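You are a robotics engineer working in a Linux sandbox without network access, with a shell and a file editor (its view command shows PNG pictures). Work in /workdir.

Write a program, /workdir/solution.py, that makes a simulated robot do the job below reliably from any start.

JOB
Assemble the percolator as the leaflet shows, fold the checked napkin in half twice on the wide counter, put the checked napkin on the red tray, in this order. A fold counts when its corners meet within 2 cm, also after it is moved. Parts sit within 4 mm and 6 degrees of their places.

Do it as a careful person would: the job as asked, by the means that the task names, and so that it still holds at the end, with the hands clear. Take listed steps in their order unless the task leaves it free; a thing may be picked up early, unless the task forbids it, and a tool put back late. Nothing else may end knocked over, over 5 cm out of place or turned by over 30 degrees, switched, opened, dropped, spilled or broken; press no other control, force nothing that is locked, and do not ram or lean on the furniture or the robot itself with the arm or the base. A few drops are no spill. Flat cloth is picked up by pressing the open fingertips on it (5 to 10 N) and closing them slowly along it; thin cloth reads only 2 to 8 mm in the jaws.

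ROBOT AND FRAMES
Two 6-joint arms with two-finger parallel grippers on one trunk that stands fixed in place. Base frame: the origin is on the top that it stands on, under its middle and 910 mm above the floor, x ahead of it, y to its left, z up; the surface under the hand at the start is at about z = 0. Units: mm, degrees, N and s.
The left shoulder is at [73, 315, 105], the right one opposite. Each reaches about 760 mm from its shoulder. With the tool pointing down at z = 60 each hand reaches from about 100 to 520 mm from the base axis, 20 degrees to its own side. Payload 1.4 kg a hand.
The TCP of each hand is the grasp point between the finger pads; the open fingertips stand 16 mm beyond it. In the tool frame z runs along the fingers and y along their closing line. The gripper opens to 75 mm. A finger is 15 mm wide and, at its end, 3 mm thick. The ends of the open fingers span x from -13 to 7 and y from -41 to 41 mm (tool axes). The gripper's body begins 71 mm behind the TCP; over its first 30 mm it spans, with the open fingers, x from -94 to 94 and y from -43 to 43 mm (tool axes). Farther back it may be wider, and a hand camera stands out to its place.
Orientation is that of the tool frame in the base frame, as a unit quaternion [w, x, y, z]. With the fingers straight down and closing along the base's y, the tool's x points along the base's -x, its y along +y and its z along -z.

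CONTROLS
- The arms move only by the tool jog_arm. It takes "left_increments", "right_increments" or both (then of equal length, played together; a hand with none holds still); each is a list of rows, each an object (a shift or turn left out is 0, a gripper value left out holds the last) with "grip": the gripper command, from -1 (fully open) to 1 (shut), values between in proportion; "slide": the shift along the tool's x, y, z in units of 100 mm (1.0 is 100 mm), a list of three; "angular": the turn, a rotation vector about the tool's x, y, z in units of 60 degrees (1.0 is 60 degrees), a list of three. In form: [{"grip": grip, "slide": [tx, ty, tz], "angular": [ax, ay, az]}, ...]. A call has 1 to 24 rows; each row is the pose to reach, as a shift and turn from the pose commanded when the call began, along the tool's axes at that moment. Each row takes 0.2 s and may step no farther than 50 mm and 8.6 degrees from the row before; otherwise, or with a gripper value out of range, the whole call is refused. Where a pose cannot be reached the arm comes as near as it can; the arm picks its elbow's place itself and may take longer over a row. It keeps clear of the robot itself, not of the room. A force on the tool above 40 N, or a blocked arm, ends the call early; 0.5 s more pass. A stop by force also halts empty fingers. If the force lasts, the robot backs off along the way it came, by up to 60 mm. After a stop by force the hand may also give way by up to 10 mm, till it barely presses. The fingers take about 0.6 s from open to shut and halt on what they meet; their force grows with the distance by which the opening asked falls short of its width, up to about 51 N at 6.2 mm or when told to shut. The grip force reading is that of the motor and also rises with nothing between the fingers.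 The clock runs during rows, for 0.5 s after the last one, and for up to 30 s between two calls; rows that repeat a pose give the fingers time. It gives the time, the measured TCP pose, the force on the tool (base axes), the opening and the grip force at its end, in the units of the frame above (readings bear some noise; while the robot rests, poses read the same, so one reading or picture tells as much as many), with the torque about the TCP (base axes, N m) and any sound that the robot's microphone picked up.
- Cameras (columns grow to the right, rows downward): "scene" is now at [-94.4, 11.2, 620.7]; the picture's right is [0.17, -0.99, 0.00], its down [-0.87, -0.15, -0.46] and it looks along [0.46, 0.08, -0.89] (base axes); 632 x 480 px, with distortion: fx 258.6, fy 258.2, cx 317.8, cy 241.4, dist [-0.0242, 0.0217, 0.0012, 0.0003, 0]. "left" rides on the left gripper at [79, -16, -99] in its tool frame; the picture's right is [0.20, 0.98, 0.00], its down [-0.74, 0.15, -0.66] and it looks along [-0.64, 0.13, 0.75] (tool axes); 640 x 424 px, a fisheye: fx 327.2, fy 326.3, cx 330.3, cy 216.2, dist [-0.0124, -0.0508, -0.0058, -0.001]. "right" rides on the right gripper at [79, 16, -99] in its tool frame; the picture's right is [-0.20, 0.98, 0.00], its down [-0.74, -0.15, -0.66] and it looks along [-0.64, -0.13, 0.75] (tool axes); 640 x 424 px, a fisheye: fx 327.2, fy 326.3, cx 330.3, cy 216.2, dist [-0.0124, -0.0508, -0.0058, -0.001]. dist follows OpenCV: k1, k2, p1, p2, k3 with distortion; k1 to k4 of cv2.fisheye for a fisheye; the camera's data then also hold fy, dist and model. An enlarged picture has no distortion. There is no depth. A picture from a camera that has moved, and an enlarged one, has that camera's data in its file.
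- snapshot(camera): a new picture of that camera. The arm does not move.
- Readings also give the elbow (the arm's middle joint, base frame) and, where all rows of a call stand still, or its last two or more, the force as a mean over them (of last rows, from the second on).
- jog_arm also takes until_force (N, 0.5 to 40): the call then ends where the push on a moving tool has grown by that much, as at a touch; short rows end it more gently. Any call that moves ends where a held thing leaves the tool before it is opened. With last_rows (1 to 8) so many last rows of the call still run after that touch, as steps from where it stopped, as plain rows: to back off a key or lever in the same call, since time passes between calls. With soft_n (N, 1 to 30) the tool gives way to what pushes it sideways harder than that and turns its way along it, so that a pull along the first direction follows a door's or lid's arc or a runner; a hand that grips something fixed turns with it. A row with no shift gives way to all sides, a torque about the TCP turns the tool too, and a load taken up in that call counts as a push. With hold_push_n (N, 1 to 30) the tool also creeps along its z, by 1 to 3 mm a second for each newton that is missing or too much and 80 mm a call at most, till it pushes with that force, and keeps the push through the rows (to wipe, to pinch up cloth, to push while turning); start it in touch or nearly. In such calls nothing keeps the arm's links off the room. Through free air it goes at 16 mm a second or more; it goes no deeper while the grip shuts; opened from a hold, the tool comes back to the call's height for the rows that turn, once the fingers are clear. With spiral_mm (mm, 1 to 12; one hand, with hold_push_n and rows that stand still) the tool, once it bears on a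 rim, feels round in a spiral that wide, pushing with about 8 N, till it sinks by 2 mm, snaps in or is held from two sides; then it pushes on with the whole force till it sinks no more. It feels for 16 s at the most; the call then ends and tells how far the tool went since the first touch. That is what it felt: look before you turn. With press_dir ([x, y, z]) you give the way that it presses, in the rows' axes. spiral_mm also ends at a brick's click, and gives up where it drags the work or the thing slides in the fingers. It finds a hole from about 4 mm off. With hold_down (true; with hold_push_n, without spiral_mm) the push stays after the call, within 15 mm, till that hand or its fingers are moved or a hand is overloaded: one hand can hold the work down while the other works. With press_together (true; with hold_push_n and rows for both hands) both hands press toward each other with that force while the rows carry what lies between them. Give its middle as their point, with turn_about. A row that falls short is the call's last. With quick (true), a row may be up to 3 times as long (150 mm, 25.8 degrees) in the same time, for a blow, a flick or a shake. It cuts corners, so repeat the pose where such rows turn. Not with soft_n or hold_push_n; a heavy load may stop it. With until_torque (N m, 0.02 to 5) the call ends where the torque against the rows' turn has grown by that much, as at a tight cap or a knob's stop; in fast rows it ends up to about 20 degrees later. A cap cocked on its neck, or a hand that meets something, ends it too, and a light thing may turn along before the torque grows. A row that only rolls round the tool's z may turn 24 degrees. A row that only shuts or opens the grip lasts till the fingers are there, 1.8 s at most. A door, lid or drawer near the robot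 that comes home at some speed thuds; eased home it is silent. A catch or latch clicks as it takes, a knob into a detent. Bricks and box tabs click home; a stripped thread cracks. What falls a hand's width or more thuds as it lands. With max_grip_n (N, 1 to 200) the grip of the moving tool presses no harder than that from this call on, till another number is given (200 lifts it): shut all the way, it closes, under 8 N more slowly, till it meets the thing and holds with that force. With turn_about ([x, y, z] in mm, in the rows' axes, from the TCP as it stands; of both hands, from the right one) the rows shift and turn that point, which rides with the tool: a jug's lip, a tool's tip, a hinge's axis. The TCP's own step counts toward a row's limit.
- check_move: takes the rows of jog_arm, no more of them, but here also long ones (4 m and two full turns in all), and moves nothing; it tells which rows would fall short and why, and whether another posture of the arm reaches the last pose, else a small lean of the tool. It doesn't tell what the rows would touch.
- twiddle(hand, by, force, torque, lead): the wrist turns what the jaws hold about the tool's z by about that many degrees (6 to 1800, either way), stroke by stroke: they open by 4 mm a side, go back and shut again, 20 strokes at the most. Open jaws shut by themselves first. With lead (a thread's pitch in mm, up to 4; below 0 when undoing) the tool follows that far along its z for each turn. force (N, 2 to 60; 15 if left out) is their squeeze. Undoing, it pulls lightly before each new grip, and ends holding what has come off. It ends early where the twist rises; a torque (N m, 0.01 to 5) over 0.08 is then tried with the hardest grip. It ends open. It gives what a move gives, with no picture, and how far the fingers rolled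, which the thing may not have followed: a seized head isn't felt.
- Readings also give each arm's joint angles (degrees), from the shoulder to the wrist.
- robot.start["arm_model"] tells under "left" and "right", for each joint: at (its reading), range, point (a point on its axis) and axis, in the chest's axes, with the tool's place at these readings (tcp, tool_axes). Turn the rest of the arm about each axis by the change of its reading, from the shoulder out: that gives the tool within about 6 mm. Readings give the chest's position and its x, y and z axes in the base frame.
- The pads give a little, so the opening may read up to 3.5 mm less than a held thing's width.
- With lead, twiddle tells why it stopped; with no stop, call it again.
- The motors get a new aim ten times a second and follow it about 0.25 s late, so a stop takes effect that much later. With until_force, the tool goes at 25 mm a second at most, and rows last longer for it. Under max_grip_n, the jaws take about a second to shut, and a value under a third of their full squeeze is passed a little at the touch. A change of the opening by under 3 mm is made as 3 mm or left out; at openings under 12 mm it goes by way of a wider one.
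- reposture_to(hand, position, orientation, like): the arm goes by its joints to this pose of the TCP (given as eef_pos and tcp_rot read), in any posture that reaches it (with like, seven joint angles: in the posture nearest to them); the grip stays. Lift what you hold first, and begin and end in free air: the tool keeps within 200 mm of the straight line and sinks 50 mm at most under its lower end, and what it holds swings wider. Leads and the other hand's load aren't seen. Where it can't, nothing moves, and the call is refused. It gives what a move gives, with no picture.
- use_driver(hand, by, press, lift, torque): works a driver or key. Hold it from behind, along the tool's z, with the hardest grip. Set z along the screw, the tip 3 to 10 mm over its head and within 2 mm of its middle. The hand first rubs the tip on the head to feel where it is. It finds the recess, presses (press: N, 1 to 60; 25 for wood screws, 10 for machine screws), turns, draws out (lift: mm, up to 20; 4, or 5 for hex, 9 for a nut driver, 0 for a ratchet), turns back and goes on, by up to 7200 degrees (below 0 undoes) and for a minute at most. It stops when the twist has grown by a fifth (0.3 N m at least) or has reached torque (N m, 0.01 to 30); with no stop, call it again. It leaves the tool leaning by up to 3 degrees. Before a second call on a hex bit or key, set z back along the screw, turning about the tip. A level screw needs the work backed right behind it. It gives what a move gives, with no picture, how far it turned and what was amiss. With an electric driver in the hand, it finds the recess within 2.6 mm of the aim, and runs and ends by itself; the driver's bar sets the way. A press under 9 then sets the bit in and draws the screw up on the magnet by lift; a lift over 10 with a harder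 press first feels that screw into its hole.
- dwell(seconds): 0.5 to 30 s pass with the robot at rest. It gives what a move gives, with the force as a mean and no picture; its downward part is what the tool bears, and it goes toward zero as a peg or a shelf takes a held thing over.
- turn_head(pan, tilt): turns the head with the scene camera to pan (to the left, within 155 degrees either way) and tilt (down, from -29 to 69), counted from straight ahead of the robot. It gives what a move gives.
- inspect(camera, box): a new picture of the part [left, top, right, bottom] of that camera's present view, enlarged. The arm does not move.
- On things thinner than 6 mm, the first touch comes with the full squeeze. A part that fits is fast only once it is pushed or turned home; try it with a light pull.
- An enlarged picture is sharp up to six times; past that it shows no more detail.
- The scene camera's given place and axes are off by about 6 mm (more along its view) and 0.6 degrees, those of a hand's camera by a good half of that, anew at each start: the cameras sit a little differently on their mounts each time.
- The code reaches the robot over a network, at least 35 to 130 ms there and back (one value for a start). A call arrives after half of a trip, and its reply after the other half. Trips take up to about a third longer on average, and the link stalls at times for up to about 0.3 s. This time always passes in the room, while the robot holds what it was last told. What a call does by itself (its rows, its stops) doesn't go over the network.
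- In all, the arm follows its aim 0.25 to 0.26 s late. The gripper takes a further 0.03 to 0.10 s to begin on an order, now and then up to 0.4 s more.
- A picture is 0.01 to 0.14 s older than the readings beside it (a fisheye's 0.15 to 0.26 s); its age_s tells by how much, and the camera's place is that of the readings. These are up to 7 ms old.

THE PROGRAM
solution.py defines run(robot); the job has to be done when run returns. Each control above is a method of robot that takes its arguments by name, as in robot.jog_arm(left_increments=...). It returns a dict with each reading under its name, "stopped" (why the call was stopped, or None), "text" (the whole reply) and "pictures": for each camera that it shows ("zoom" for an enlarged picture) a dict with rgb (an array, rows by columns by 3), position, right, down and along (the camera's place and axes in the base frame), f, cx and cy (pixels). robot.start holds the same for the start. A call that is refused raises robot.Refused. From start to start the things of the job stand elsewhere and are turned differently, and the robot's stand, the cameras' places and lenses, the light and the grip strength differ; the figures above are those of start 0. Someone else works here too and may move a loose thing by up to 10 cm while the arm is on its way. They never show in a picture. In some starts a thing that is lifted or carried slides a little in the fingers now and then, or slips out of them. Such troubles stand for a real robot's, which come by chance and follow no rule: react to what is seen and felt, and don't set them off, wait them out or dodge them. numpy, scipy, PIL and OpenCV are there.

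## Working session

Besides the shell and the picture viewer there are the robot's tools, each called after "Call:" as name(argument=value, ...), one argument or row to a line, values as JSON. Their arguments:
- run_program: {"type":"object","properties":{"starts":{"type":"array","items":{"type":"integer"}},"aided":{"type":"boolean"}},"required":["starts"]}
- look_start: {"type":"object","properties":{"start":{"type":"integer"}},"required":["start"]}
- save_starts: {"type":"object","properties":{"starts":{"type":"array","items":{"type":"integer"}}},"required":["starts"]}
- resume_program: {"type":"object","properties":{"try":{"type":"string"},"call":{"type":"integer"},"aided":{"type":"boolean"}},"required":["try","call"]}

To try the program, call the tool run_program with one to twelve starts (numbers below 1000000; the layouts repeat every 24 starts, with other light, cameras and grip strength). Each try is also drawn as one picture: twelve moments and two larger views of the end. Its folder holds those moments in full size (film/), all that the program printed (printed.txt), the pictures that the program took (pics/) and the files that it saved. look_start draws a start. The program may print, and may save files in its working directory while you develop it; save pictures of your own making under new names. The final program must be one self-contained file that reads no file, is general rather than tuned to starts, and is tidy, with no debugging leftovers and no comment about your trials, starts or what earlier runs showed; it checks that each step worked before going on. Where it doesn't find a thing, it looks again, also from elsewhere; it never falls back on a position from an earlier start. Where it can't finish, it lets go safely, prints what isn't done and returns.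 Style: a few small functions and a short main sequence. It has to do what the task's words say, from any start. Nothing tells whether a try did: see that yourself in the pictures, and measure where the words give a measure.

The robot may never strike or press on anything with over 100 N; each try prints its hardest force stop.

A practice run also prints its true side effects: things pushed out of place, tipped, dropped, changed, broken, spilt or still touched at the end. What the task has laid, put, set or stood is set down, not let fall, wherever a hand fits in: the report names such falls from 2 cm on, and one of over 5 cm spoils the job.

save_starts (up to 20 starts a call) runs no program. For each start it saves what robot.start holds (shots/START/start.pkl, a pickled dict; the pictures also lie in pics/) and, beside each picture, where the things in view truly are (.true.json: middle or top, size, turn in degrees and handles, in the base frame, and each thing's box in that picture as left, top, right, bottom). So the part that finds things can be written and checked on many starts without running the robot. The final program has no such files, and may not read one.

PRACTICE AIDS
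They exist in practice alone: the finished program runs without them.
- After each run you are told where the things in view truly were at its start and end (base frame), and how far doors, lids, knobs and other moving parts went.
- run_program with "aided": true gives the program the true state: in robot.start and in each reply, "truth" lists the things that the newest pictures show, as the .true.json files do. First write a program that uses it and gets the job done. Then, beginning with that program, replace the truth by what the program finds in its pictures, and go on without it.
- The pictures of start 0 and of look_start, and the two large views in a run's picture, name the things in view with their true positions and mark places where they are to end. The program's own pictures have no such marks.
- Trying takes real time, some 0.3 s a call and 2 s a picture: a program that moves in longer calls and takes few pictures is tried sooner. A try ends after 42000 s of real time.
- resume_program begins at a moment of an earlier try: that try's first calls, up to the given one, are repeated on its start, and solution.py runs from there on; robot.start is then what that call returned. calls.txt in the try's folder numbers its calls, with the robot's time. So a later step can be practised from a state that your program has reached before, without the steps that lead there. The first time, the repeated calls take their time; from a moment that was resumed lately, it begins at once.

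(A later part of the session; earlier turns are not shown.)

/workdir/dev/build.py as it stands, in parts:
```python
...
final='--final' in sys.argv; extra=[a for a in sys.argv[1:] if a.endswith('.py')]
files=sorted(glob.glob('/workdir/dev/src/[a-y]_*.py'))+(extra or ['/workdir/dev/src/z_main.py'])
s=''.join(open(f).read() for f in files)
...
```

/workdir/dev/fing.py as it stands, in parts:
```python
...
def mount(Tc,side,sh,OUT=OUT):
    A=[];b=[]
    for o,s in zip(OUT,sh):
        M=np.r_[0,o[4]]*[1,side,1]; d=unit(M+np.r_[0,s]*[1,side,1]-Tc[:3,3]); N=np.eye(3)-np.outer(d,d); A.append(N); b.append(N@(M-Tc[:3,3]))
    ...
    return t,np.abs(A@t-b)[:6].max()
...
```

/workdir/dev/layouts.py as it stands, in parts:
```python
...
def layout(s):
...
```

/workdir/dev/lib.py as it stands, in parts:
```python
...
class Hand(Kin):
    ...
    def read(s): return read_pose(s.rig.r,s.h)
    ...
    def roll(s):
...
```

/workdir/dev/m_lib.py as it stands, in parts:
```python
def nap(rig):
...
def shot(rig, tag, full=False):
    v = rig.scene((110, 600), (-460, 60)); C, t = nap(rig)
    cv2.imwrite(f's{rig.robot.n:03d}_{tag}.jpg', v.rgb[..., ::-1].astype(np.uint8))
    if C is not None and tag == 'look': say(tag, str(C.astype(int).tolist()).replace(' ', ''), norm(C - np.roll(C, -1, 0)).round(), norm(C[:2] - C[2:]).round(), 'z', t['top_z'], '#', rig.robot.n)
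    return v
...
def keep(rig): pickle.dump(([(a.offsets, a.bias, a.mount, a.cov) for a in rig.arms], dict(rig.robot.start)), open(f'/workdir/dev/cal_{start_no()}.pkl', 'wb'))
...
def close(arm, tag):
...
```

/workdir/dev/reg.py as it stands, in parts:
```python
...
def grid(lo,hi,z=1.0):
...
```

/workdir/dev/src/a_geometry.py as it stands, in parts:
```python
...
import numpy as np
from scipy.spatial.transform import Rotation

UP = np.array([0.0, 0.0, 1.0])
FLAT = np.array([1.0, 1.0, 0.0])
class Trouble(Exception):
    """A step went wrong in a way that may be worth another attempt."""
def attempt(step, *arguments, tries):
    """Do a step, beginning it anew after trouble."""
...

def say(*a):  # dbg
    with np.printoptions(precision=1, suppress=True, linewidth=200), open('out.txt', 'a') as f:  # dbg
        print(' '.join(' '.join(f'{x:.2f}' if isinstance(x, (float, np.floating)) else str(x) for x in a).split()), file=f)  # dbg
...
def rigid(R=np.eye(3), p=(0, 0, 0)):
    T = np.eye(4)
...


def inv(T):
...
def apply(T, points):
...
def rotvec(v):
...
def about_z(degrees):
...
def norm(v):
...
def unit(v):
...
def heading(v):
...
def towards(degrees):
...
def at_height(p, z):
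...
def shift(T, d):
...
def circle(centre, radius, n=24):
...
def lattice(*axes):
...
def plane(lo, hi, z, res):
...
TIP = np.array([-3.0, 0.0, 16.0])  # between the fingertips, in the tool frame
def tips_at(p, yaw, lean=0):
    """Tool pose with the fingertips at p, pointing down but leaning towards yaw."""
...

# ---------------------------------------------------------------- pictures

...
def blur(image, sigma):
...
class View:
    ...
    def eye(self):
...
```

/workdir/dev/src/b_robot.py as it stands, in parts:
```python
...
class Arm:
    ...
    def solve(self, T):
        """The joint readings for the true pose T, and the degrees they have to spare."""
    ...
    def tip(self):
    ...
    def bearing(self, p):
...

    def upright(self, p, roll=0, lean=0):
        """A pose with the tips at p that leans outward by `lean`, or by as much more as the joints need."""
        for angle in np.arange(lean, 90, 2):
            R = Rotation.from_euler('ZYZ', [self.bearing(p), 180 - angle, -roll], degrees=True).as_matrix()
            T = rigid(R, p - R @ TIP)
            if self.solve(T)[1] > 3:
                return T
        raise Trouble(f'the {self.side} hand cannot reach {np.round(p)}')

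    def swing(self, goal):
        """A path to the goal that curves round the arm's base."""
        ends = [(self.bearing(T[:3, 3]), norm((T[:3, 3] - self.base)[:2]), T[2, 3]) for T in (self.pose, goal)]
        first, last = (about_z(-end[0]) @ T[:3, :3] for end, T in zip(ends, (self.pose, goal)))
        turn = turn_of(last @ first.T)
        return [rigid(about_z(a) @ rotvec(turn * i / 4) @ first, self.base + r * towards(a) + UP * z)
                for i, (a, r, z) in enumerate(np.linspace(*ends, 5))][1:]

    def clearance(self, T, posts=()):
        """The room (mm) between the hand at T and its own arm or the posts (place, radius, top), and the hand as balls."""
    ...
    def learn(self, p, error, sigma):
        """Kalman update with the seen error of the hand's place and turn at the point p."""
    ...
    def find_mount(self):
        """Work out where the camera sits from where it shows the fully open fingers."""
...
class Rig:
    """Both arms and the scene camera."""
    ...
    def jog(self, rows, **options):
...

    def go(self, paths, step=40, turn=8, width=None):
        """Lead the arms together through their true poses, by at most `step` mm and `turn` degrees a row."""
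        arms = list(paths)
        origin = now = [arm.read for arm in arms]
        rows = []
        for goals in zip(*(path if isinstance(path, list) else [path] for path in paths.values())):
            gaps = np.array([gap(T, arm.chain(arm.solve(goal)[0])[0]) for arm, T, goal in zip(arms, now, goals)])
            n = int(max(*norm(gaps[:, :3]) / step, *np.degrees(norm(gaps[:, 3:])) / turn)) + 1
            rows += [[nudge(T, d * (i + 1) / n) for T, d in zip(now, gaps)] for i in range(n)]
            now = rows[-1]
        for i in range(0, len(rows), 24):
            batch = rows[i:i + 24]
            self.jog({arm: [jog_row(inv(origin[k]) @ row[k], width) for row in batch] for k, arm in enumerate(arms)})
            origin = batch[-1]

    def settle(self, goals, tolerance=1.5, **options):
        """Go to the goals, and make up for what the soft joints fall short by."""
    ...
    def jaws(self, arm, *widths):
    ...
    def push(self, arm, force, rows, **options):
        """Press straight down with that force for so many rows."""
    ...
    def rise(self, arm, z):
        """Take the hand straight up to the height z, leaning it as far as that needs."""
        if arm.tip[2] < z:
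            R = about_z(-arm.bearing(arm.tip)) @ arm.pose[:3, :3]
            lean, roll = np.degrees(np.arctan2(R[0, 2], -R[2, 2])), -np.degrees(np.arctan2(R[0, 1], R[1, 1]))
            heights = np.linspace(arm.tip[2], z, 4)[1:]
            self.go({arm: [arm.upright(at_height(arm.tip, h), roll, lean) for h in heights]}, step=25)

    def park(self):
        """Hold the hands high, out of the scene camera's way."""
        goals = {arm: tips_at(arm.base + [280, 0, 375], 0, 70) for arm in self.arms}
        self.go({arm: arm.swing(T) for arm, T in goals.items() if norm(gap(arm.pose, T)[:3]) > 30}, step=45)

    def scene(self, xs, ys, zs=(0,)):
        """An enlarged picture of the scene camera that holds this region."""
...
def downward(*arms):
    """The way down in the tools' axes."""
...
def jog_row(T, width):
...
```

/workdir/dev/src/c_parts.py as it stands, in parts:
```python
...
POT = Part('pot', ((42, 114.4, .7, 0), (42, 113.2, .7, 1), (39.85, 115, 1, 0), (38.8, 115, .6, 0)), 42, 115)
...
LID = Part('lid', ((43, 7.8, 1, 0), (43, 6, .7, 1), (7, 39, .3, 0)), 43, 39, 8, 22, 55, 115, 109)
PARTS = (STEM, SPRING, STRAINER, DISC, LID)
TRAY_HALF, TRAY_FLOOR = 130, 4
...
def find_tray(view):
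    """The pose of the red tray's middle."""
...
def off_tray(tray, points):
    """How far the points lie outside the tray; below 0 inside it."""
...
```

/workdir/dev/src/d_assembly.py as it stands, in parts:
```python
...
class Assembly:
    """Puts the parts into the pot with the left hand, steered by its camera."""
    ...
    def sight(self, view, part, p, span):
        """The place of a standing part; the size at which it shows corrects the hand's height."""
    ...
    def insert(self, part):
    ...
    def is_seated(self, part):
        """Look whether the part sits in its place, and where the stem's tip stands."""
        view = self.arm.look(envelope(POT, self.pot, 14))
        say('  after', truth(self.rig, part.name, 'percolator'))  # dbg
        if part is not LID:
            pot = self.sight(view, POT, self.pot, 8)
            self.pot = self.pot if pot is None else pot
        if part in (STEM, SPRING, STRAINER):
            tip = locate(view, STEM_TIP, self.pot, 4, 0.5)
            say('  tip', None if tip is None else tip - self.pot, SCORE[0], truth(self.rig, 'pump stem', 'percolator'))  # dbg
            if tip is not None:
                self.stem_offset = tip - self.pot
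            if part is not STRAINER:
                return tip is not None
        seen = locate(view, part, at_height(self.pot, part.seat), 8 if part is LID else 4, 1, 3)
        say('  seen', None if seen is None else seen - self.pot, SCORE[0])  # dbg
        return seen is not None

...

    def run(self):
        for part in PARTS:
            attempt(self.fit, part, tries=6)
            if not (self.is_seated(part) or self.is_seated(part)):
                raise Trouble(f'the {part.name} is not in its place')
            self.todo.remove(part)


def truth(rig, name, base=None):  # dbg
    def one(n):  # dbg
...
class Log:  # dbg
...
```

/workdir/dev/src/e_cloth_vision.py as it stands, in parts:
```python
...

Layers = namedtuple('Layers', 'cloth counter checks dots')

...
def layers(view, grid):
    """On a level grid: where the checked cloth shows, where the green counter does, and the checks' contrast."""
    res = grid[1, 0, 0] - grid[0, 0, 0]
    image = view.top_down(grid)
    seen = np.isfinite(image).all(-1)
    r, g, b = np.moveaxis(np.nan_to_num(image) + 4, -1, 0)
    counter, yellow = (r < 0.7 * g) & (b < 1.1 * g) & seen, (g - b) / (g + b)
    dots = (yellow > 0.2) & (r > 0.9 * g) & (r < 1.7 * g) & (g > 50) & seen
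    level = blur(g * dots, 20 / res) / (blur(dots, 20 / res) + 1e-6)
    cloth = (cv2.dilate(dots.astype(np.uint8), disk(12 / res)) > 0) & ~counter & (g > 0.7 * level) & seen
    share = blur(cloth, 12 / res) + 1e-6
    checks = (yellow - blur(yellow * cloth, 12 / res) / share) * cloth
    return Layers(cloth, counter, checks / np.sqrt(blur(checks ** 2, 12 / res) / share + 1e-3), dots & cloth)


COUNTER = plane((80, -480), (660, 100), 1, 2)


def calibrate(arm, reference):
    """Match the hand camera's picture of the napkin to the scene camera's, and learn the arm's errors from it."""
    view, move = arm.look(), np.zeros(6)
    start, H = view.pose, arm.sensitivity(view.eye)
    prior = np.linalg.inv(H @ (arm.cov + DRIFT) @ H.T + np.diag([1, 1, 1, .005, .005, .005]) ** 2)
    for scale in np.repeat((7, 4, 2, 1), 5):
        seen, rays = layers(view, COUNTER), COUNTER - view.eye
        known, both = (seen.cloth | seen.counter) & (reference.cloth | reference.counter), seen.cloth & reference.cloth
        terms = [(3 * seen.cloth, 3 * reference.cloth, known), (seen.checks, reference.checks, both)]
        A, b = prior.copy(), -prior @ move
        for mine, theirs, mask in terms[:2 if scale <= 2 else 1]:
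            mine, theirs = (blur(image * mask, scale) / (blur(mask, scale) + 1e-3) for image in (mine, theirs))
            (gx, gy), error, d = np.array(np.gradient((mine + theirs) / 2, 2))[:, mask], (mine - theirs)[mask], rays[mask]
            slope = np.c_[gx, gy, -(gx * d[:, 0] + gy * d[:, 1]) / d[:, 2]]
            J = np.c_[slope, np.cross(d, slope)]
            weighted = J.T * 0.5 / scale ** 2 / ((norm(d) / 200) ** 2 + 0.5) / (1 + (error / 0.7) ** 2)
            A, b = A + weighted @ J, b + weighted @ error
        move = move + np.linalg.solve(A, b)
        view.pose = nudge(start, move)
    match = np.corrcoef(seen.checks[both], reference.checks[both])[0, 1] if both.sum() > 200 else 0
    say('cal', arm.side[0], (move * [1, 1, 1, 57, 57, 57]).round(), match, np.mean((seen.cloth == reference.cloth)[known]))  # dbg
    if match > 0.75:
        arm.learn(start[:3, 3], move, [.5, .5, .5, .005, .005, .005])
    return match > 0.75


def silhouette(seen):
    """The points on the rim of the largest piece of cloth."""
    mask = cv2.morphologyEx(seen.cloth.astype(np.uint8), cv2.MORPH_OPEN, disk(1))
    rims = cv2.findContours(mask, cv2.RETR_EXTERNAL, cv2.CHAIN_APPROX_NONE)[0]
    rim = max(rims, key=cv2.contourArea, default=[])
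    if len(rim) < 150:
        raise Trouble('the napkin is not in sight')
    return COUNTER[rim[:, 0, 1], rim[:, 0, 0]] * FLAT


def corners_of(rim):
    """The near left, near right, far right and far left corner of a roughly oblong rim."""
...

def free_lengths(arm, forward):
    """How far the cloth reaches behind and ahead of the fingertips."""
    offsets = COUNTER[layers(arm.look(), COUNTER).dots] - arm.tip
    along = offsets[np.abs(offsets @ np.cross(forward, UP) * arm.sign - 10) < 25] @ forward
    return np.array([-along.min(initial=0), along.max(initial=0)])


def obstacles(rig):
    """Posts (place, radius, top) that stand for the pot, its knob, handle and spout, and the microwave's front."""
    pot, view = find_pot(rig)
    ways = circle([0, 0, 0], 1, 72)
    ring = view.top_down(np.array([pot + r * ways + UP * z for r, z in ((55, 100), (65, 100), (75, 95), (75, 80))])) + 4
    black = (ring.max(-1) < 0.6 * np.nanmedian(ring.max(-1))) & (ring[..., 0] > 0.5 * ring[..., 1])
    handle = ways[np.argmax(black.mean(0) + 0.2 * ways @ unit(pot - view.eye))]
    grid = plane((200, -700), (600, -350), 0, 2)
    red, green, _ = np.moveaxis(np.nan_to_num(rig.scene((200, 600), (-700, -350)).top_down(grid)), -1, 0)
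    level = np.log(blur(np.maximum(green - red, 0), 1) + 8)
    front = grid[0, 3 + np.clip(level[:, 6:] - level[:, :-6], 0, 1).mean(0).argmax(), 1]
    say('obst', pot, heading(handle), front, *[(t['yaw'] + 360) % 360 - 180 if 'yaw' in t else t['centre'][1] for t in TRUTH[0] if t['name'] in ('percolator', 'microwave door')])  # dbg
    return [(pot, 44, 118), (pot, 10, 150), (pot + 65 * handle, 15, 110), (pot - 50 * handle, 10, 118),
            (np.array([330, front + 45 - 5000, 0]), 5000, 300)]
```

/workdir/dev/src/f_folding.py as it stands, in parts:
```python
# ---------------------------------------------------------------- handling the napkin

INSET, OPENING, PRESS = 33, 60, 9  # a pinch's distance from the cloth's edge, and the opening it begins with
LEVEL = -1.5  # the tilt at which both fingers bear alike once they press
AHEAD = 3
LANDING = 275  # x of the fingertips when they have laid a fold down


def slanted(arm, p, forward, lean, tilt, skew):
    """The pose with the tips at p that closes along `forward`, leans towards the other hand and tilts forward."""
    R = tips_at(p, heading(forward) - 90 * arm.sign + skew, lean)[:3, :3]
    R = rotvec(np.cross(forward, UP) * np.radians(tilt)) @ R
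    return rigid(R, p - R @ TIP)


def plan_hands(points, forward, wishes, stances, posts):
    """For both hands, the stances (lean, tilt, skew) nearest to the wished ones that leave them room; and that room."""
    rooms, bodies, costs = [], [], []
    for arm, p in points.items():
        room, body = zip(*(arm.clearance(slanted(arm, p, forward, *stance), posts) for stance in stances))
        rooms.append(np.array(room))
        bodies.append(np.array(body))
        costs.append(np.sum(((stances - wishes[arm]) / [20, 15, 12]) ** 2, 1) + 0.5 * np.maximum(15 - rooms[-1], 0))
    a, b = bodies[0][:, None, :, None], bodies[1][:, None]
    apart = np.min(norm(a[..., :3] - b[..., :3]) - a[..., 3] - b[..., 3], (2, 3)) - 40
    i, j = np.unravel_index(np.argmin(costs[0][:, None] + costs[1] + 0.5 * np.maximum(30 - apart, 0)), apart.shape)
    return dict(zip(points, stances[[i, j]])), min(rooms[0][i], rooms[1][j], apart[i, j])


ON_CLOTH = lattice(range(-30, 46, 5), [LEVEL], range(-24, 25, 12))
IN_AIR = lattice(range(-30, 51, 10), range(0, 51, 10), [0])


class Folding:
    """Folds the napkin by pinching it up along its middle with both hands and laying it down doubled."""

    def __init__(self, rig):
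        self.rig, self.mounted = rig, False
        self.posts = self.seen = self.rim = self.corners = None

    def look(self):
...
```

```bash
cd /workdir; cp -r dev/src dev/src_ctx5; python3 - <<'E'
import re
def sub(f,a,b):
    s=open(f).read(); assert a in s,(f,a); open(f,'w').write(s.replace(a,b))
def cut(f,a,b,new):
    s=open(f).read(); i=s.index(a); j=s.index(b,i) if b else len(s); open(f,'w').write(s[:i]+new+s[j:])
A,B,D,E_,F='dev/src/a_geometry.py','dev/src/b_robot.py','dev/src/d_assembly.py','dev/src/e_cloth_vision.py','dev/src/f_folding.py'
sub(A,"from scipy.spatial","from scipy.ndimage import grey_erosion, uniform_filter1d\nfrom scipy.spatial")
cut(B,"    def upright(","    def swing(",'''    def raised(self, T, z):
        """The pose T with its tips at the height z, leaning outward by as much more as the joints need."""
        p = at_height(apply(T, TIP), z)
        for angle in np.arange(0, 90, 2):
            pose = tilted(shift(T, p - apply(T, TIP)), towards(self.bearing(p)), angle)
            if self.solve(pose)[1] > 3:
                return pose
        raise Trouble(f'the {self.side} hand cannot reach {np.round(p)}')

''')
sub(A,"# ---------------------------------------------------------------- pictures",'''def tilted(T, way, degrees):
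    """The tool pose T, turned about its fingertips so that it points more that way."""
    R = rotvec(np.cross(way, UP) * np.radians(degrees)) @ T[:3, :3]
    return rigid(R, apply(T, TIP) - R @ TIP)


# ---------------------------------------------------------------- pictures''')
sub(B,"def go(self, paths, step=40, turn=8, width=None):","def go(self, paths, step=40, turn=8, width=None, **options):")
sub(B,"for row in batch] for k, arm in enumerate(arms)})","for row in batch] for k, arm in enumerate(arms)},\n                     **options)")
cut(B,"        if arm.tip[2] < z:","    def park",'''        if arm.tip[2] < z:
            self.go({arm: [arm.raised(arm.pose, h) for h in np.linspace(arm.tip[2], z, 4)[1:]]}, step=25)

''')
sub(D,'''        if part is not LID:
            pot = self.sight(view, POT, self.pot, 8)
            self.pot = self.pot if pot is None else pot
''','''        pot = self.sight(view, POT, self.pot, 8)
        self.pot = self.pot if pot is None else pot
''')
sub(D,"8 if part is LID else 4, 1, 3)","4, 1, 3)")
sub(D,"if not (self.is_seated(part) or self.is_seated(part)):","if not (part is LID or self.is_seated(part) or self.is_seated(part)):  # the lid has clicked")
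sub(D,"            self.todo.remove(part)\n","            self.todo.remove(part)\n        self.rig.rise(self.arm, 200)\n        self.rig.park(); self.rig.scene((200, 500), (0, 250)); say('ASM', *[truth(self.rig, p.name, 'percolator') for p in PARTS], self.rig.robot.t)  # dbg\n")
sub(E_,"'cloth counter checks dots'","'grid cloth counter checks'")
sub(E_,"return Layers(cloth, counter, checks / np.sqrt(blur(checks ** 2, 12 / res) / share + 1e-3), dots & cloth)","return Layers(grid, cloth, counter, checks / np.sqrt(blur(checks ** 2, 12 / res) / share + 1e-3))")
sub(E_,'''COUNTER = plane((80, -480), (660, 100), 1, 2)


def calibrate(arm, reference):
    """Match the hand camera's picture of the napkin to the scene camera's, and learn the arm's errors from it."""''','''COUNTER = plane((90, -480), (640, 90), 1, 2)


def overview(rig, grid):
    """The layers as the scene camera shows them, with the hands out of its way."""
    rig.park()
    view = rig.scene(grid[[0, -1], 0, 0], grid[0, [0, -1], 1])
    cv2.imwrite(f's{rig.robot.n:03d}_look.jpg', cv2.resize(view.rgb[..., ::-1].astype(np.uint8), (632, 480)))  # dbg
    return layers(view, grid)


def calibrate(arm, reference, sigma=0.5):
    """Match the hand camera's picture of the napkin to the scene camera's, and learn the arm's errors from it."""''')
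sub(E_,"layers(view, COUNTER), COUNTER - view.eye","layers(view, reference.grid), reference.grid - view.eye")
cut(E_,"    say('cal'","def silhouette",'''    fits = match > 0.45 and np.mean((seen.cloth == reference.cloth)[known]) > 0.95
    if not fits or match < .6: say('cal', arm.side[0], (move * [1, 1, 1, 57, 57, 57]).round(), match, np.mean((seen.cloth == reference.cloth)[known]))  # dbg
    if fits:
        arm.learn(start[:3, 3], move, np.array([1, 1, 1, .01, .01, .01]) * sigma)
    return fits


''')
sub(E_,"return COUNTER[rim[:, 0, 1], rim[:, 0, 0]] * FLAT","return seen.grid[rim[:, 0, 1], rim[:, 0, 0]] * FLAT")
cut(E_,"def free_lengths","def obstacles","")
cut(E_,"    say('obst'","    return [(pot","")
sub(E_,"(np.array([330, front + 45 - 5000, 0]), 5000, 300)]","(MAST, 30, 600), (np.array([330, front + 45 - 5000, 0]), 5000, 300)]")
sub(E_,"def obstacles(rig):","MAST = np.array([40.0, 0.0, 0.0])\n\n\ndef obstacles(rig):")
sub(E_,"handle and spout, and the microwave's front.","handle and spout, the mast and the microwave.")
open(F,'w').write('''# ---------------------------------------------------------------- handling the napkin

PRESS, OPENING = 9, 60  # the force of the fingertips on the cloth, and the opening that a pinch begins with
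LEVEL = -1.5  # the tilt at which both fingers bear alike once they press
LANDING = 275  # x of the fingertips when they have laid a fold down
ON_CLOTH = lattice(range(-30, 46, 5), [LEVEL], range(-24, 25, 12))
IN_AIR = lattice(range(-30, 51, 10), range(0, 51, 10), [0])


def slanted(arm, p, forward, lean, tilt, skew):
    """The pose with the tips at p that closes along `forward`, leans towards the other hand and tilts forward."""
    return tilted(tips_at(p, heading(forward) - 90 * arm.sign + skew, lean), forward, tilt)


def plan_hands(points, forward, wishes, stances, posts):
    """For both hands, the stances (lean, tilt, skew) nearest to the wished ones that leave them room; and that room."""
    rooms, bodies, costs = [], [], []
    for arm, p in points.items():
        room, body = zip(*(arm.clearance(slanted(arm, p, forward, *stance), posts) for stance in stances))
        rooms.append(np.array(room))
        bodies.append(np.array(body))
        costs.append(np.sum(((stances - wishes[arm]) / [20, 15, 12]) ** 2, 1) + 0.5 * np.maximum(15 - rooms[-1], 0))
    a, b = bodies[0][:, None, :, None], bodies[1][:, None]
    apart = np.min(norm(a[..., :3] - b[..., :3]) - a[..., 3] - b[..., 3], (2, 3)) - 40
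    i, j = np.unravel_index(np.argmin(costs[0][:, None] + costs[1] + 0.5 * np.maximum(30 - apart, 0)), apart.shape)
    return dict(zip(points, stances[[i, j]])), min(rooms[0][i], rooms[1][j], apart[i, j])


def motion(centre, move, angle):
    """A level motion that turns things about the centre and shifts them."""
    return rigid(about_z(angle), centre + move) @ rigid(p=-centre)


class Napkin:
    """Where the napkin lies, and the ways of sliding it."""

    def __init__(self, rig):
        self.rig = rig
        self.posts = self.seen = self.rim = self.corners = None

    def look(self, near=None):
        """Find the napkin, on the counter's right part or near a given place, and what stands round it."""
        self.seen = overview(self.rig, COUNTER if near is None else plane(near - 200, near + 200, 1, 2))
        self.rim = silhouette(self.seen)
        self.corners = corners_of(self.rim)
        self.C = report(self)  # dbg

    @property
    def middle(self):
        return self.corners.mean(0)

    @property
    def forward(self):
        near_left, near_right, far_right, far_left = self.corners
        return unit(far_left - near_left + far_right - near_right)

    @property
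    def sides(self):
        """The napkin's lengths away from the robot and across."""
        edges = norm(self.corners - np.roll(self.corners, 1, 0))
        return np.array([edges[::2].mean(), edges[1::2].mean()])

    def edge(self, p, way):
        """The point where the napkin ends, going that way from p."""
        offsets = self.rim - p
        reach = offsets[np.abs(offsets @ np.cross(way, UP)) < 25] @ way
        return p + way * np.median(reach[reach > 0])

    def check(self, arms, sigma):
        if not all(calibrate(arm, self.seen, sigma) for arm in arms):
            raise Trouble('the napkin is not where it was seen')

    def approach(self, arm, p, yaws, motions, width):
        """Press the open fingers on the cloth at p, in the pose that leaves the hand most room during the motions."""
        rig, poses = self.rig, [tips_at(p, yaw, lean) for yaw in yaws for lean in (0, -15, 15, -30, 30)]
        rooms = [min(arm.clearance(M @ T, self.posts)[0] for M in [rigid(p=UP * 30), *motions]) for T in poses]
        best = np.argmax(np.minimum(rooms, 20) - [60 * T[2, 2] - 0.02 * arm.solve(T)[1] for T in poses])
        say('  approach', arm.side, p[:2], yaws[best // 5], best % 5, rooms[best])  # dbg
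        if rooms[best] < -10:
            raise Trouble('there is no room for the hand')
        rig.go({arm: arm.swing(arm.raised(poses[best], 210))}, width=width)
        rig.go({arm: arm.raised(poses[best], 110)})
        self.check([arm], 3)
        rig.go({arm: arm.raised(poses[best], 55)}, step=25)
        rig.settle({arm: shift(poses[best], UP * 22)}, 2, step=25)
        rig.push(arm, PRESS, 10)

    def slide(self, arm, p, motions):
        """Press on the cloth at p and take it through the motions; its layers keep their places on each other."""
        self.approach(arm, p, np.arange(0, 360, 15), [np.eye(4), *motions[::-3]], 75)
        self.rig.go({arm: [M @ arm.pose for M in motions]}, 12, 5, hold_push_n=PRESS, press_dir=downward(arm))
        self.rig.go({arm: shift(arm.pose, UP * 45)}, step=15)
        self.rig.rise(arm, 200)


class Folding:
    """Folds the napkin by pinching it up along its middle with both hands and laying it down doubled."""

    def __init__(self, napkin):
        self.rig, self.napkin = napkin.rig, napkin

    def grips(self, inset, ahead):
        """The points near the middle of the left and right edge at which the hands pinch."""
        napkin = self.napkin
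        across = unit([1, -1, -1, 1] @ napkin.corners)
        middle = napkin.middle + napkin.forward * ahead
        return {arm: napkin.edge(middle, across * arm.sign) - across * arm.sign * inset for arm in self.rig.arms}

    def route(self, grips, forward, stances, steps):
        """The hands' poses at each step (ahead, height, tilt) from the grip points, each planned from the one before."""
        paths = {arm: [] for arm in grips}
        for ahead, height, tilt in steps:
            points = {arm: p + forward * ahead + UP * height for arm, p in grips.items()}
            wishes = {arm: (stances[arm][0], tilt, 0) for arm in grips}
            stances, room = plan_hands(points, forward, wishes, IN_AIR, self.napkin.posts)
            if room < 8: say('  tight', ahead, height, *stances.values(), room)  # dbg
            for arm in grips:
                paths[arm].append(slanted(arm, points[arm], forward, *stances[arm]))
        return paths

    def descend(self, grips, stances):
        """Bring the open hands just over the grip points, checking on the way that they see the napkin where it was."""
        rig, forward = self.rig, self.napkin.forward
        paths = self.route(grips, forward, stances, [(0, 80, 0), (0, 130, 0), (0, 240, 30)])
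        low = {arm: slanted(arm, grips[arm], forward, *stances[arm]) for arm in grips}
        rig.go({arm: arm.swing(path[2]) for arm, path in paths.items()}, width=75)
        rig.go({arm: path[1] for arm, path in paths.items()})
        for arm in grips:
            if not arm.mount.any():
                arm.find_mount()
        self.napkin.check(grips, 0.5)
        rig.go({arm: [paths[arm][0], shift(low[arm], UP * 30)] for arm in grips}, step=25, width=OPENING)
        self.napkin.check(grips, 0.5)
        rig.settle({arm: shift(T, UP * 10) for arm, T in low.items()}, 1.2, step=25)
        return low

    def squeeze(self, arms):
        """Press the fingertips on the cloth and shut them slowly along it."""
        widest = int(max(arm.width for arm in arms))
        widths = [widest, widest, *range(widest - 4, 12, -4), 0, 0, 0]
        self.rig.jog({arm: [jog_row(np.eye(4), min(width, arm.width, 75)) for width in widths] for arm in arms},
                     hold_push_n=PRESS, press_dir=downward(*arms))

    def pinch(self, low):
        """Pinch the cloth up; a hand that stays empty tries again a little farther from the edge."""
        rig, empty = self.rig, list(low)
        for retry in range(1, 4):
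            for arm in empty:
                rig.push(arm, PRESS, 5, hold_down=True)
            attempt(self.squeeze, empty, tries=4)
            say('pinch', *[arm.width for arm in low])  # dbg
            empty = [arm for arm in low if arm.width < 1]
            if not empty:
                return
            for arm in empty:
                inward = unit((self.napkin.middle - arm.tip) * FLAT)
                rig.go({arm: shift(low[arm], UP * 35)}, step=15)
                rig.settle({arm: shift(low[arm], UP * 10 + inward * 10 * retry)}, width=OPENING - 10)
        raise Trouble('the fingers catch no cloth')

    def landing(self):
        """The place between the pot and the microwave where a fold is laid down."""
        pot, (wall, radius, _) = self.napkin.posts[0][0], self.napkin.posts[-1]
        return np.array([LANDING, min((pot[1] - 44 + wall[1] + radius) / 2, -150), 0])

    def fold(self, inset, ahead):
        rig, napkin = self.rig, self.napkin
        grips, forward, hang = self.grips(inset, ahead), napkin.forward, napkin.sides[0] / 2 - OPENING / 2 + 10
        stances, room = plan_hands(grips, forward, dict.fromkeys(grips, (0, LEVEL, 0)), ON_CLOTH, napkin.posts)
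        say('stances', *stances.values(), room)  # dbg
        low = self.descend(grips, stances)
        self.pinch(low)
        [close(a, 'p') for a in grips]; shot(rig, 'x'); napkin.C is None or say('feed', ((nap(rig)[0] - napkin.C) @ forward).round())  # dbg
        rig.go({arm: shift(T, UP * 35) for arm, T in low.items()}, step=15)
        rig.go(self.route(grips, forward, stances, [(0, 70, 10), (0, 110, 25), (0, hang + 20, 40)]), step=15)
        half = norm(np.subtract(*grips.values())) / 2
        ends = {arm: self.landing() + [0, arm.sign * half, 0] for arm in grips}
        way = [(hang + 45, hang + 20, 40), (hang + 5, hang - 12, 40), (hang - 35, hang - 40, 40), (10, 20, 45), (0, 13, 45)]
        paths = self.route(ends, towards(0), dict.fromkeys(grips, (0,)), way)
        rig.go({arm: path[0] for arm, path in paths.items()}, step=15)
        shot(rig, 'up')  # dbg
        rig.go({arm: path[1:] for arm, path in paths.items()}, step=15)
        rig.jog({arm: [jog_row(np.eye(4), arm.width + 16)] * 2 for arm in grips})
        back = {arm: arm.pose @ rigid(p=(0, 0, -40)) for arm in grips}
        rig.go({arm: [T, shift(T, [40, 0, 120])] for arm, T in back.items()}, step=20)

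    def turn(self):
        """Turn the doubled napkin to the left till its long sides point away from the robot."""
        napkin = self.napkin
        for _ in range(5):
            length, width = napkin.sides
            angle, move = 90 * (length < width) - heading(napkin.forward), self.landing() + [45, 0, 0] - napkin.middle
            say('turn', angle, move)  # dbg
            if abs(angle) < 8 and norm(move) < 40:
                return
            napkin.slide(self.rig.right, napkin.middle,
                         [motion(napkin.middle, move * f, angle * f) for f in np.linspace(0.1, 1, 10)])
            napkin.look()
        raise Trouble('the napkin does not turn')


''')
open('dev/src/g_delivery.py','w').write('''# ---------------------------------------------------------------- the way to the tray

HALF = 90  # half the side of the twice folded napkin
POSES = np.stack(np.meshgrid(np.arange(100, 500, 10), np.arange(-340, 300, 10), np.arange(20, 230, 6), indexing='ij'), -1)
STEPS = lattice(*[(-1, 0, 1)] * 3).astype(int)


def square_room(poses, posts):
    """The room between the posts and the folded napkin at the poses (x, y, heading)."""
    room = np.inf
    for place, radius, _ in posts:
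        d = (place[0] - poses[..., 0] + 1j * (place[1] - poses[..., 1])) * np.exp(-1j * np.radians(poses[..., 2]))
        dx, dy = np.abs(d.real) - HALF, np.abs(d.imag) - HALF
        room = np.minimum(room, np.hypot(np.maximum(dx, 0), np.maximum(dy, 0)) + np.minimum(np.maximum(dx, dy), 0) - radius)
    return room


def tightness(room):
    return 1 + (np.maximum(25 - room, 0) / 8) ** 2


def pull_cost(poses, tray, posts, base):
    """How bad it is to pull the napkin straight ahead from these poses on to the tray."""
    angle, places = np.radians(poses[..., 2]), poses * FLAT
    ways = np.stack([np.cos(angle), np.sin(angle), 0 * angle], -1)
    ahead, aside = np.sum((tray[:3, 3] - places) * ways, -1), np.cross(ways, tray[:3, 3] - places)[..., 2]
    rooms = [square_room(poses + ways * ahead[..., None] * f, posts) for f in np.linspace(0, 1, 10)]
    cramped = np.maximum(195 - norm(places + ways * HALF / 2 - base), 0) + np.maximum(15 - off_tray(tray, places + ways * (HALF + 20)), 0)
    return 2 * np.abs(ahead) / 10 * np.mean(tightness(np.array(rooms)), 0) + (aside / 8) ** 2 + cramped + 1e3 * (ahead < 0)


def plan_lane(pose, tray, posts, base):
    """The poses (x, y, heading) through which the napkin slides to where it is best pulled on to the tray."""
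    square = lattice(*[np.linspace(-TRAY_HALF, TRAY_HALF, 9)] * 2, [0])
    rim = [(p, -10, 0) for p in apply(tray, square[np.abs(square).max(1) == TRAY_HALF])]
    costs, stop = tightness(square_room(POSES, posts + rim)), pull_cost(POSES, tray, posts, base)
    to_go, lengths = stop, 0.5 * norm(STEPS)
    for _ in range(90):
        to_go = np.minimum(stop, costs + grey_erosion(to_go, structure=-lengths.reshape(3, 3, 3), mode='nearest'))
    index, path = np.unravel_index(norm(POSES - pose).argmin(), stop.shape), [pose]
    while to_go[index] < stop[index] - 4 * (len(path) == 1):
        options = np.clip(index + STEPS, 0, np.array(stop.shape) - 1)
        index = tuple(options[np.argmin(to_go[tuple(options.T)] + lengths)])
        path.append(POSES[index])
    return uniform_filter1d(np.array(path + path[-1:] * 2, float), 5, axis=0, mode='nearest') if path[1:] else []


class Delivery:
    """Takes the folded napkin to the tray. It stays lying all the way, as its layers would slip if it hung."""

    def __init__(self, napkin):
        self.rig, self.napkin = napkin.rig, napkin
        self.heading, self.tray = 180, None  # the way that the second crease faces

    def look(self, near):
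        """Find the napkin, and which of its sides is the second crease."""
        self.napkin.look(near)
        self.heading += (heading(self.napkin.forward) - self.heading + 45) % 90 - 45

    def stage(self):
        """Slide the napkin round the pot, crease first, till it lies before the tray."""
        rig, napkin = self.rig, self.napkin
        posts = [napkin.posts[0], (MAST, 30, 0), napkin.posts[-1]]
        posts += [(arm.base + [0, y, 0], 50 - abs(y) / 4, 0) for arm in rig.arms for y in (-65, 0, 65)]
        for _ in range(10):
            pose = at_height(napkin.middle, self.heading)
            path = plan_lane(pose, self.tray, posts, rig.left.base)
            if len(path) < 5:
                return
            arm = rig.right if pose[1] < -120 else rig.left
            reach = np.maximum(norm((path - pose) * FLAT) / 170, (path[:, 1] + 170) / 100 * (arm is rig.right))
            path = path[np.maximum.accumulate(reach) < 1]
            say('lane', pose.round(), path[-1].round(), square_room(path, posts).min())  # dbg
            napkin.slide(arm, napkin.middle, [motion(napkin.middle, (step - pose) * FLAT, step[2] - pose[2]) for step in path])
            self.heading += 0.85 * (path[-1, 2] - pose[2])
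            self.look(path[-1] * FLAT)
        raise Trouble('the napkin does not get to the tray')

    def pull(self):
        """Pin the napkin behind its crease, roll the crease up against that finger, and draw it over the tray's rim."""
        rig, napkin, arm, way = self.rig, self.napkin, self.rig.left, towards(self.heading)
        pin = napkin.edge(napkin.middle, way) - way * 42
        move = (self.tray[:3, 3] - napkin.middle) * FLAT
        napkin.approach(arm, pin + way * OPENING / 2, self.heading + np.array([-90, 90]),
                        [rigid(p=way * d + UP * 35) for d in (-30, 50, 130)], OPENING)
        close(arm, 'g')  # dbg
        rows = [jog_row(inv(arm.pose) @ shift(arm.pose, way * (max(width, 8) - OPENING) / 2), width)
                for width in (*range(OPENING, 12, -4), 0, 0, 0)]
        try:
            rig.jog({arm: rows}, hold_push_n=PRESS, press_dir=downward(arm))
        except Trouble:
            rig.jaws(arm, 0, 0)
        say('rolled', arm.width); close(arm, 'g')  # dbg
        if arm.width > 1:
            held = arm.pose
            rig.go({arm: shift(held, UP * 40)}, step=10)
            moves = [way * (move @ way) * f for f in (0.1, 0.3, 0.5, 0.7)] + [move]
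            rig.go({arm: [arm.raised(shift(held, d), 35) for d in moves]}, step=8)
            rig.go({arm: arm.raised(shift(held, move), TRAY_FLOOR + 10)}, step=8)
            shot(rig, 'x'); close(arm, 'g')  # dbg
        rig.jaws(arm, 20, 40, 60)
        rig.rise(arm, 200)
        self.look(self.tray[:3, 3] * FLAT)

    def tidy(self):
        """Slide the napkin clear of the tray's rim."""
        napkin = self.napkin
        for _ in range(3):
            say('tidy', off_tray(self.tray, napkin.rim).max())  # dbg
            if off_tray(self.tray, napkin.rim).max() < -12:
                return
            move = (self.tray[:3, 3] - napkin.middle) * FLAT
            angle = (heading(self.tray[:3, 0]) - self.heading + 45) % 90 - 45
            napkin.slide(self.rig.left, at_height(napkin.middle, TRAY_FLOOR),
                         [motion(napkin.middle, move * f, angle * f) for f in np.linspace(0.2, 1, 5)])
            self.look(self.tray[:3, 3] * FLAT)

    def run(self):
        self.look(self.napkin.middle)
        self.tray = find_tray(self.rig.scene((110, 620), (90, 640), (0, 20)))
        self.stage()
        self.pull()
        self.tidy()


''')
open('dev/src/z_main.py','w').write('''# ---------------------------------------------------------------- the job

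def warm_up(rig):
    """Learn the left arm's errors from two looks at the napkin."""
    arm = rig.left
    for hand in rig.arms:
        rig.rise(hand, 200)
    reference = overview(rig, COUNTER)
    poses = [tips_at(p, arm.bearing(p) + roll, 10) for p, roll in (([300, -60, 0], 15), ([330, -20, 0], -15))]
    rig.go({arm: arm.swing(arm.raised(poses[0], 260))}, width=75)
    for T in poses:
        rig.go({arm: arm.raised(T, 170)})
        if not arm.mount.any():
            arm.find_mount()
        calibrate(arm, reference)
    rig.rise(arm, 250)


def run(robot):
    robot = Log(robot)  # dbg
    rig = Rig(robot)
    napkin = Napkin(rig)
    folding = Folding(napkin)
    try:
        warm_up(rig)
        Assembly(rig).run()
        keep(rig)  # dbg
        napkin.look()
        napkin.posts = obstacles(rig)
        folding.fold(23, 3)
        napkin.look()
        folding.turn()
        folding.fold(33, -5)
        napkin.look()
        keep(rig)  # dbg
        Delivery(napkin).run()
    except Trouble as trouble:
        say('FAILED', trouble)
''')
s=open('dev/m_lib.py').read()
s=s.replace("    cv2.imwrite(f's{rig.robot.n:03d}_{tag}.jpg', v.rgb[..., ::-1].astype(np.uint8))\n    if C","    if tag != 'x': cv2.imwrite(f's{rig.robot.n:03d}_{tag}.jpg', cv2.resize(v.rgb[..., ::-1].astype(np.uint8), (632, 480)))\n    if C")
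s+='''def report(N):
    C, t = nap(N.rig)
    if C is None: say('look', N.middle[:2].round(), N.sides.round(), '#', N.rig.robot.n); return
    D = norm(C[:, None] - C); f = N.forward; rel = (C - C.mean(0)) @ np.c_[f, np.cross(UP, f)]
    say('look', N.middle[:2].round(), round(heading(f)), N.sides.round(), 'gaps', *[round(d) for d in D[np.triu_indices(4, 1)] if d < 200], str(rel.round().astype(int).tolist()).replace(' ', '') if D.max() < 200 else str(np.round((C[np.argsort(C[:, 2])[::-1]][[0]] * 0 + C[[2, 3] if D[1, 2] < 200 else [1, 3]] - C[[1, 0] if D[1, 2] < 200 else [0, 2]]) @ np.c_[f, np.cross(UP, f)]).astype(int).tolist()).replace(' ', '') * int(np.sort(D[0])[1] < 200), 'z', round(t['top_z']), '#', N.rig.robot.n)
    return C
'''
open('dev/m_lib.py','w').write(s)
# quieter assembly logs go to a second file
sub(A,"open('out.txt', 'a')","open('asm.txt' if QUIET[0] else 'out.txt', 'a')")
sub(A,"def say(*a):  # dbg","QUIET = [0]  # dbg\ndef say(*a):  # dbg")
sub(D,"    def run(self):\n","    def run(self):\n        QUIET[0] = 1  # dbg\n")
sub(D,"        self.rig.park(); self.rig.scene","        QUIET[0] = 0; self.rig.park(); self.rig.scene")
sub('dev/src/z_main.py',"        say('FAILED', trouble)","        QUIET[0] = 0; say('FAILED', trouble)")
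E
sed -i "s#+(extra or \['/workdir/dev/src/z_main.py'\])#+([] if final else ['/workdir/dev/m_lib.py'])+(extra or ['/workdir/dev/src/z_main.py'])#" dev/build.py; grep -n upright dev/src/*; python3 dev/build.py
cat > /tmp/ln.py <<'E'
import sys,time; sys.path.insert(0,'/workdir/dev')
from off import *
import cv2
ims=[]
for s in range(24):
    l=layout(s); r=rig(s); tray=S.rigid(S.about_z(l['tyaw']),np.r_[l['tray'][:2],4]); pot=l['pot']
    posts=[(pot,44,118),(S.MAST,30,0),(np.array([330,-5450.,0]),5000,300)]+[(a.base+[0,y,0],50-abs(y)/4,0) for a in r.arms for y in(-65,0,65)]
    t=time.time(); path=S.plan_lane(np.array([345,-200,180.]),tray,posts,r.left.base); e=path[-1]; u=S.towards(e[2]); d=tray[:3,3]-e*S.FLAT
    pull=np.array([e+u*(d@u)*f for f in np.linspace(0,1,12)])
    print(s,len(path),e.round(),round(S.square_room(path,posts).min()),'pull',round(d@u),round(np.cross(u,d)[2]),round(S.square_room(pull,posts).min()),round(time.time()-t,1),end=' | ')
    im=np.full((200,260,3),255,np.uint8); P=lambda p:(int(160-p[1]*.3),int(190-p[0]*.3))
    def box(c,a,yaw,col): cv2.polylines(im,[np.array([P(c*S.FLAT+a*1.414*S.towards(yaw+45+90*k)) for k in range(4)])],True,col,1)
    box(tray[:3,3],130,l['tyaw'],(0,0,255))
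    for p,rr,_ in posts[:2]+posts[3:]: cv2.circle(im,P(p),int(rr*.3),(90,90,90),-1)
    for q in path[::6]: box(q,90,q[2],(0,200,200))
    box(e,90,e[2],(0,150,0)); box(pull[-1],90,e[2],(255,0,0)); ims.append(im)
cv2.imwrite('/workdir/pics/m.png',np.vstack([np.hstack(ims[i:i+6]) for i in range(0,24,6)]))
E
python3 /tmp/ln.py
```

```text
dev/src/d_assembly.py:88:        """The hand's pose that stands the held part upright at p."""
1332 lines
0 34 [170. 110.  62.] 13 pull 285 -4 30 0.6 | 1 30 [470.  70. 122.] 22 pull 278 -1 37 0.5 | 2 27 [250.  40.  74.] 26 pull 262 7 26 0.5 | 3 39 [270. 160.  74.] 30 pull 261 3 37 0.5 | 4 36 [210. 130.  62.] 33 pull 285 0 33 0.5 | 5 39 [210. 160.  62.] 32 pull 267 3 43 0.5 | 6 37 [240. 140.  68.] 27 pull 290 2 27 0.5 | 7 35 [490. 120. 122.] 21 pull 253 13 21 0.5 | 8 32 [490.  80. 128.] 17 pull 280 11 23 0.5 | 9 32 [230.  90.  74.] 25 pull 274 5 25 0.5 | 10 34 [190. 110.  80.] 27 pull 329 -12 21 0.5 | 11 37 [260. 140.  74.] 28 pull 262 2 31 0.5 | 12 27 [260.  40.  80.] 31 pull 260 3 32 0.5 | 13 37 [490. 140. 128.] 23 pull 268 1 23 0.5 | 14 29 [250.  60.  44.] 26 pull 284 0 24 0.5 | 15 34 [250. 110.  80.] 35 pull 273 6 41 0.5 | 16 23 [210.   0.  62.] 30 pull 294 2 26 0.5 | 17 33 [140. 100.  56.] 18 pull 309 -41 18 0.5 | 18 26 [280.  30.  86.] 31 pull 270 2 31 0.5 | 19 33 [160. 100.  50.] 21 pull 308 1 30 0.5 | 20 37 [180. 140.  44.] 21 pull 296 7 24 0.5 | 21 36 [140. 100.  44.] 5 pull 279 -2 21 0.5 | 22 33 [220. 100.  68.] 26 pull 286 5 26 0.5 | 23 37 [170. 120.  56.] 17 pull 273 3 30 0.5 | 
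```

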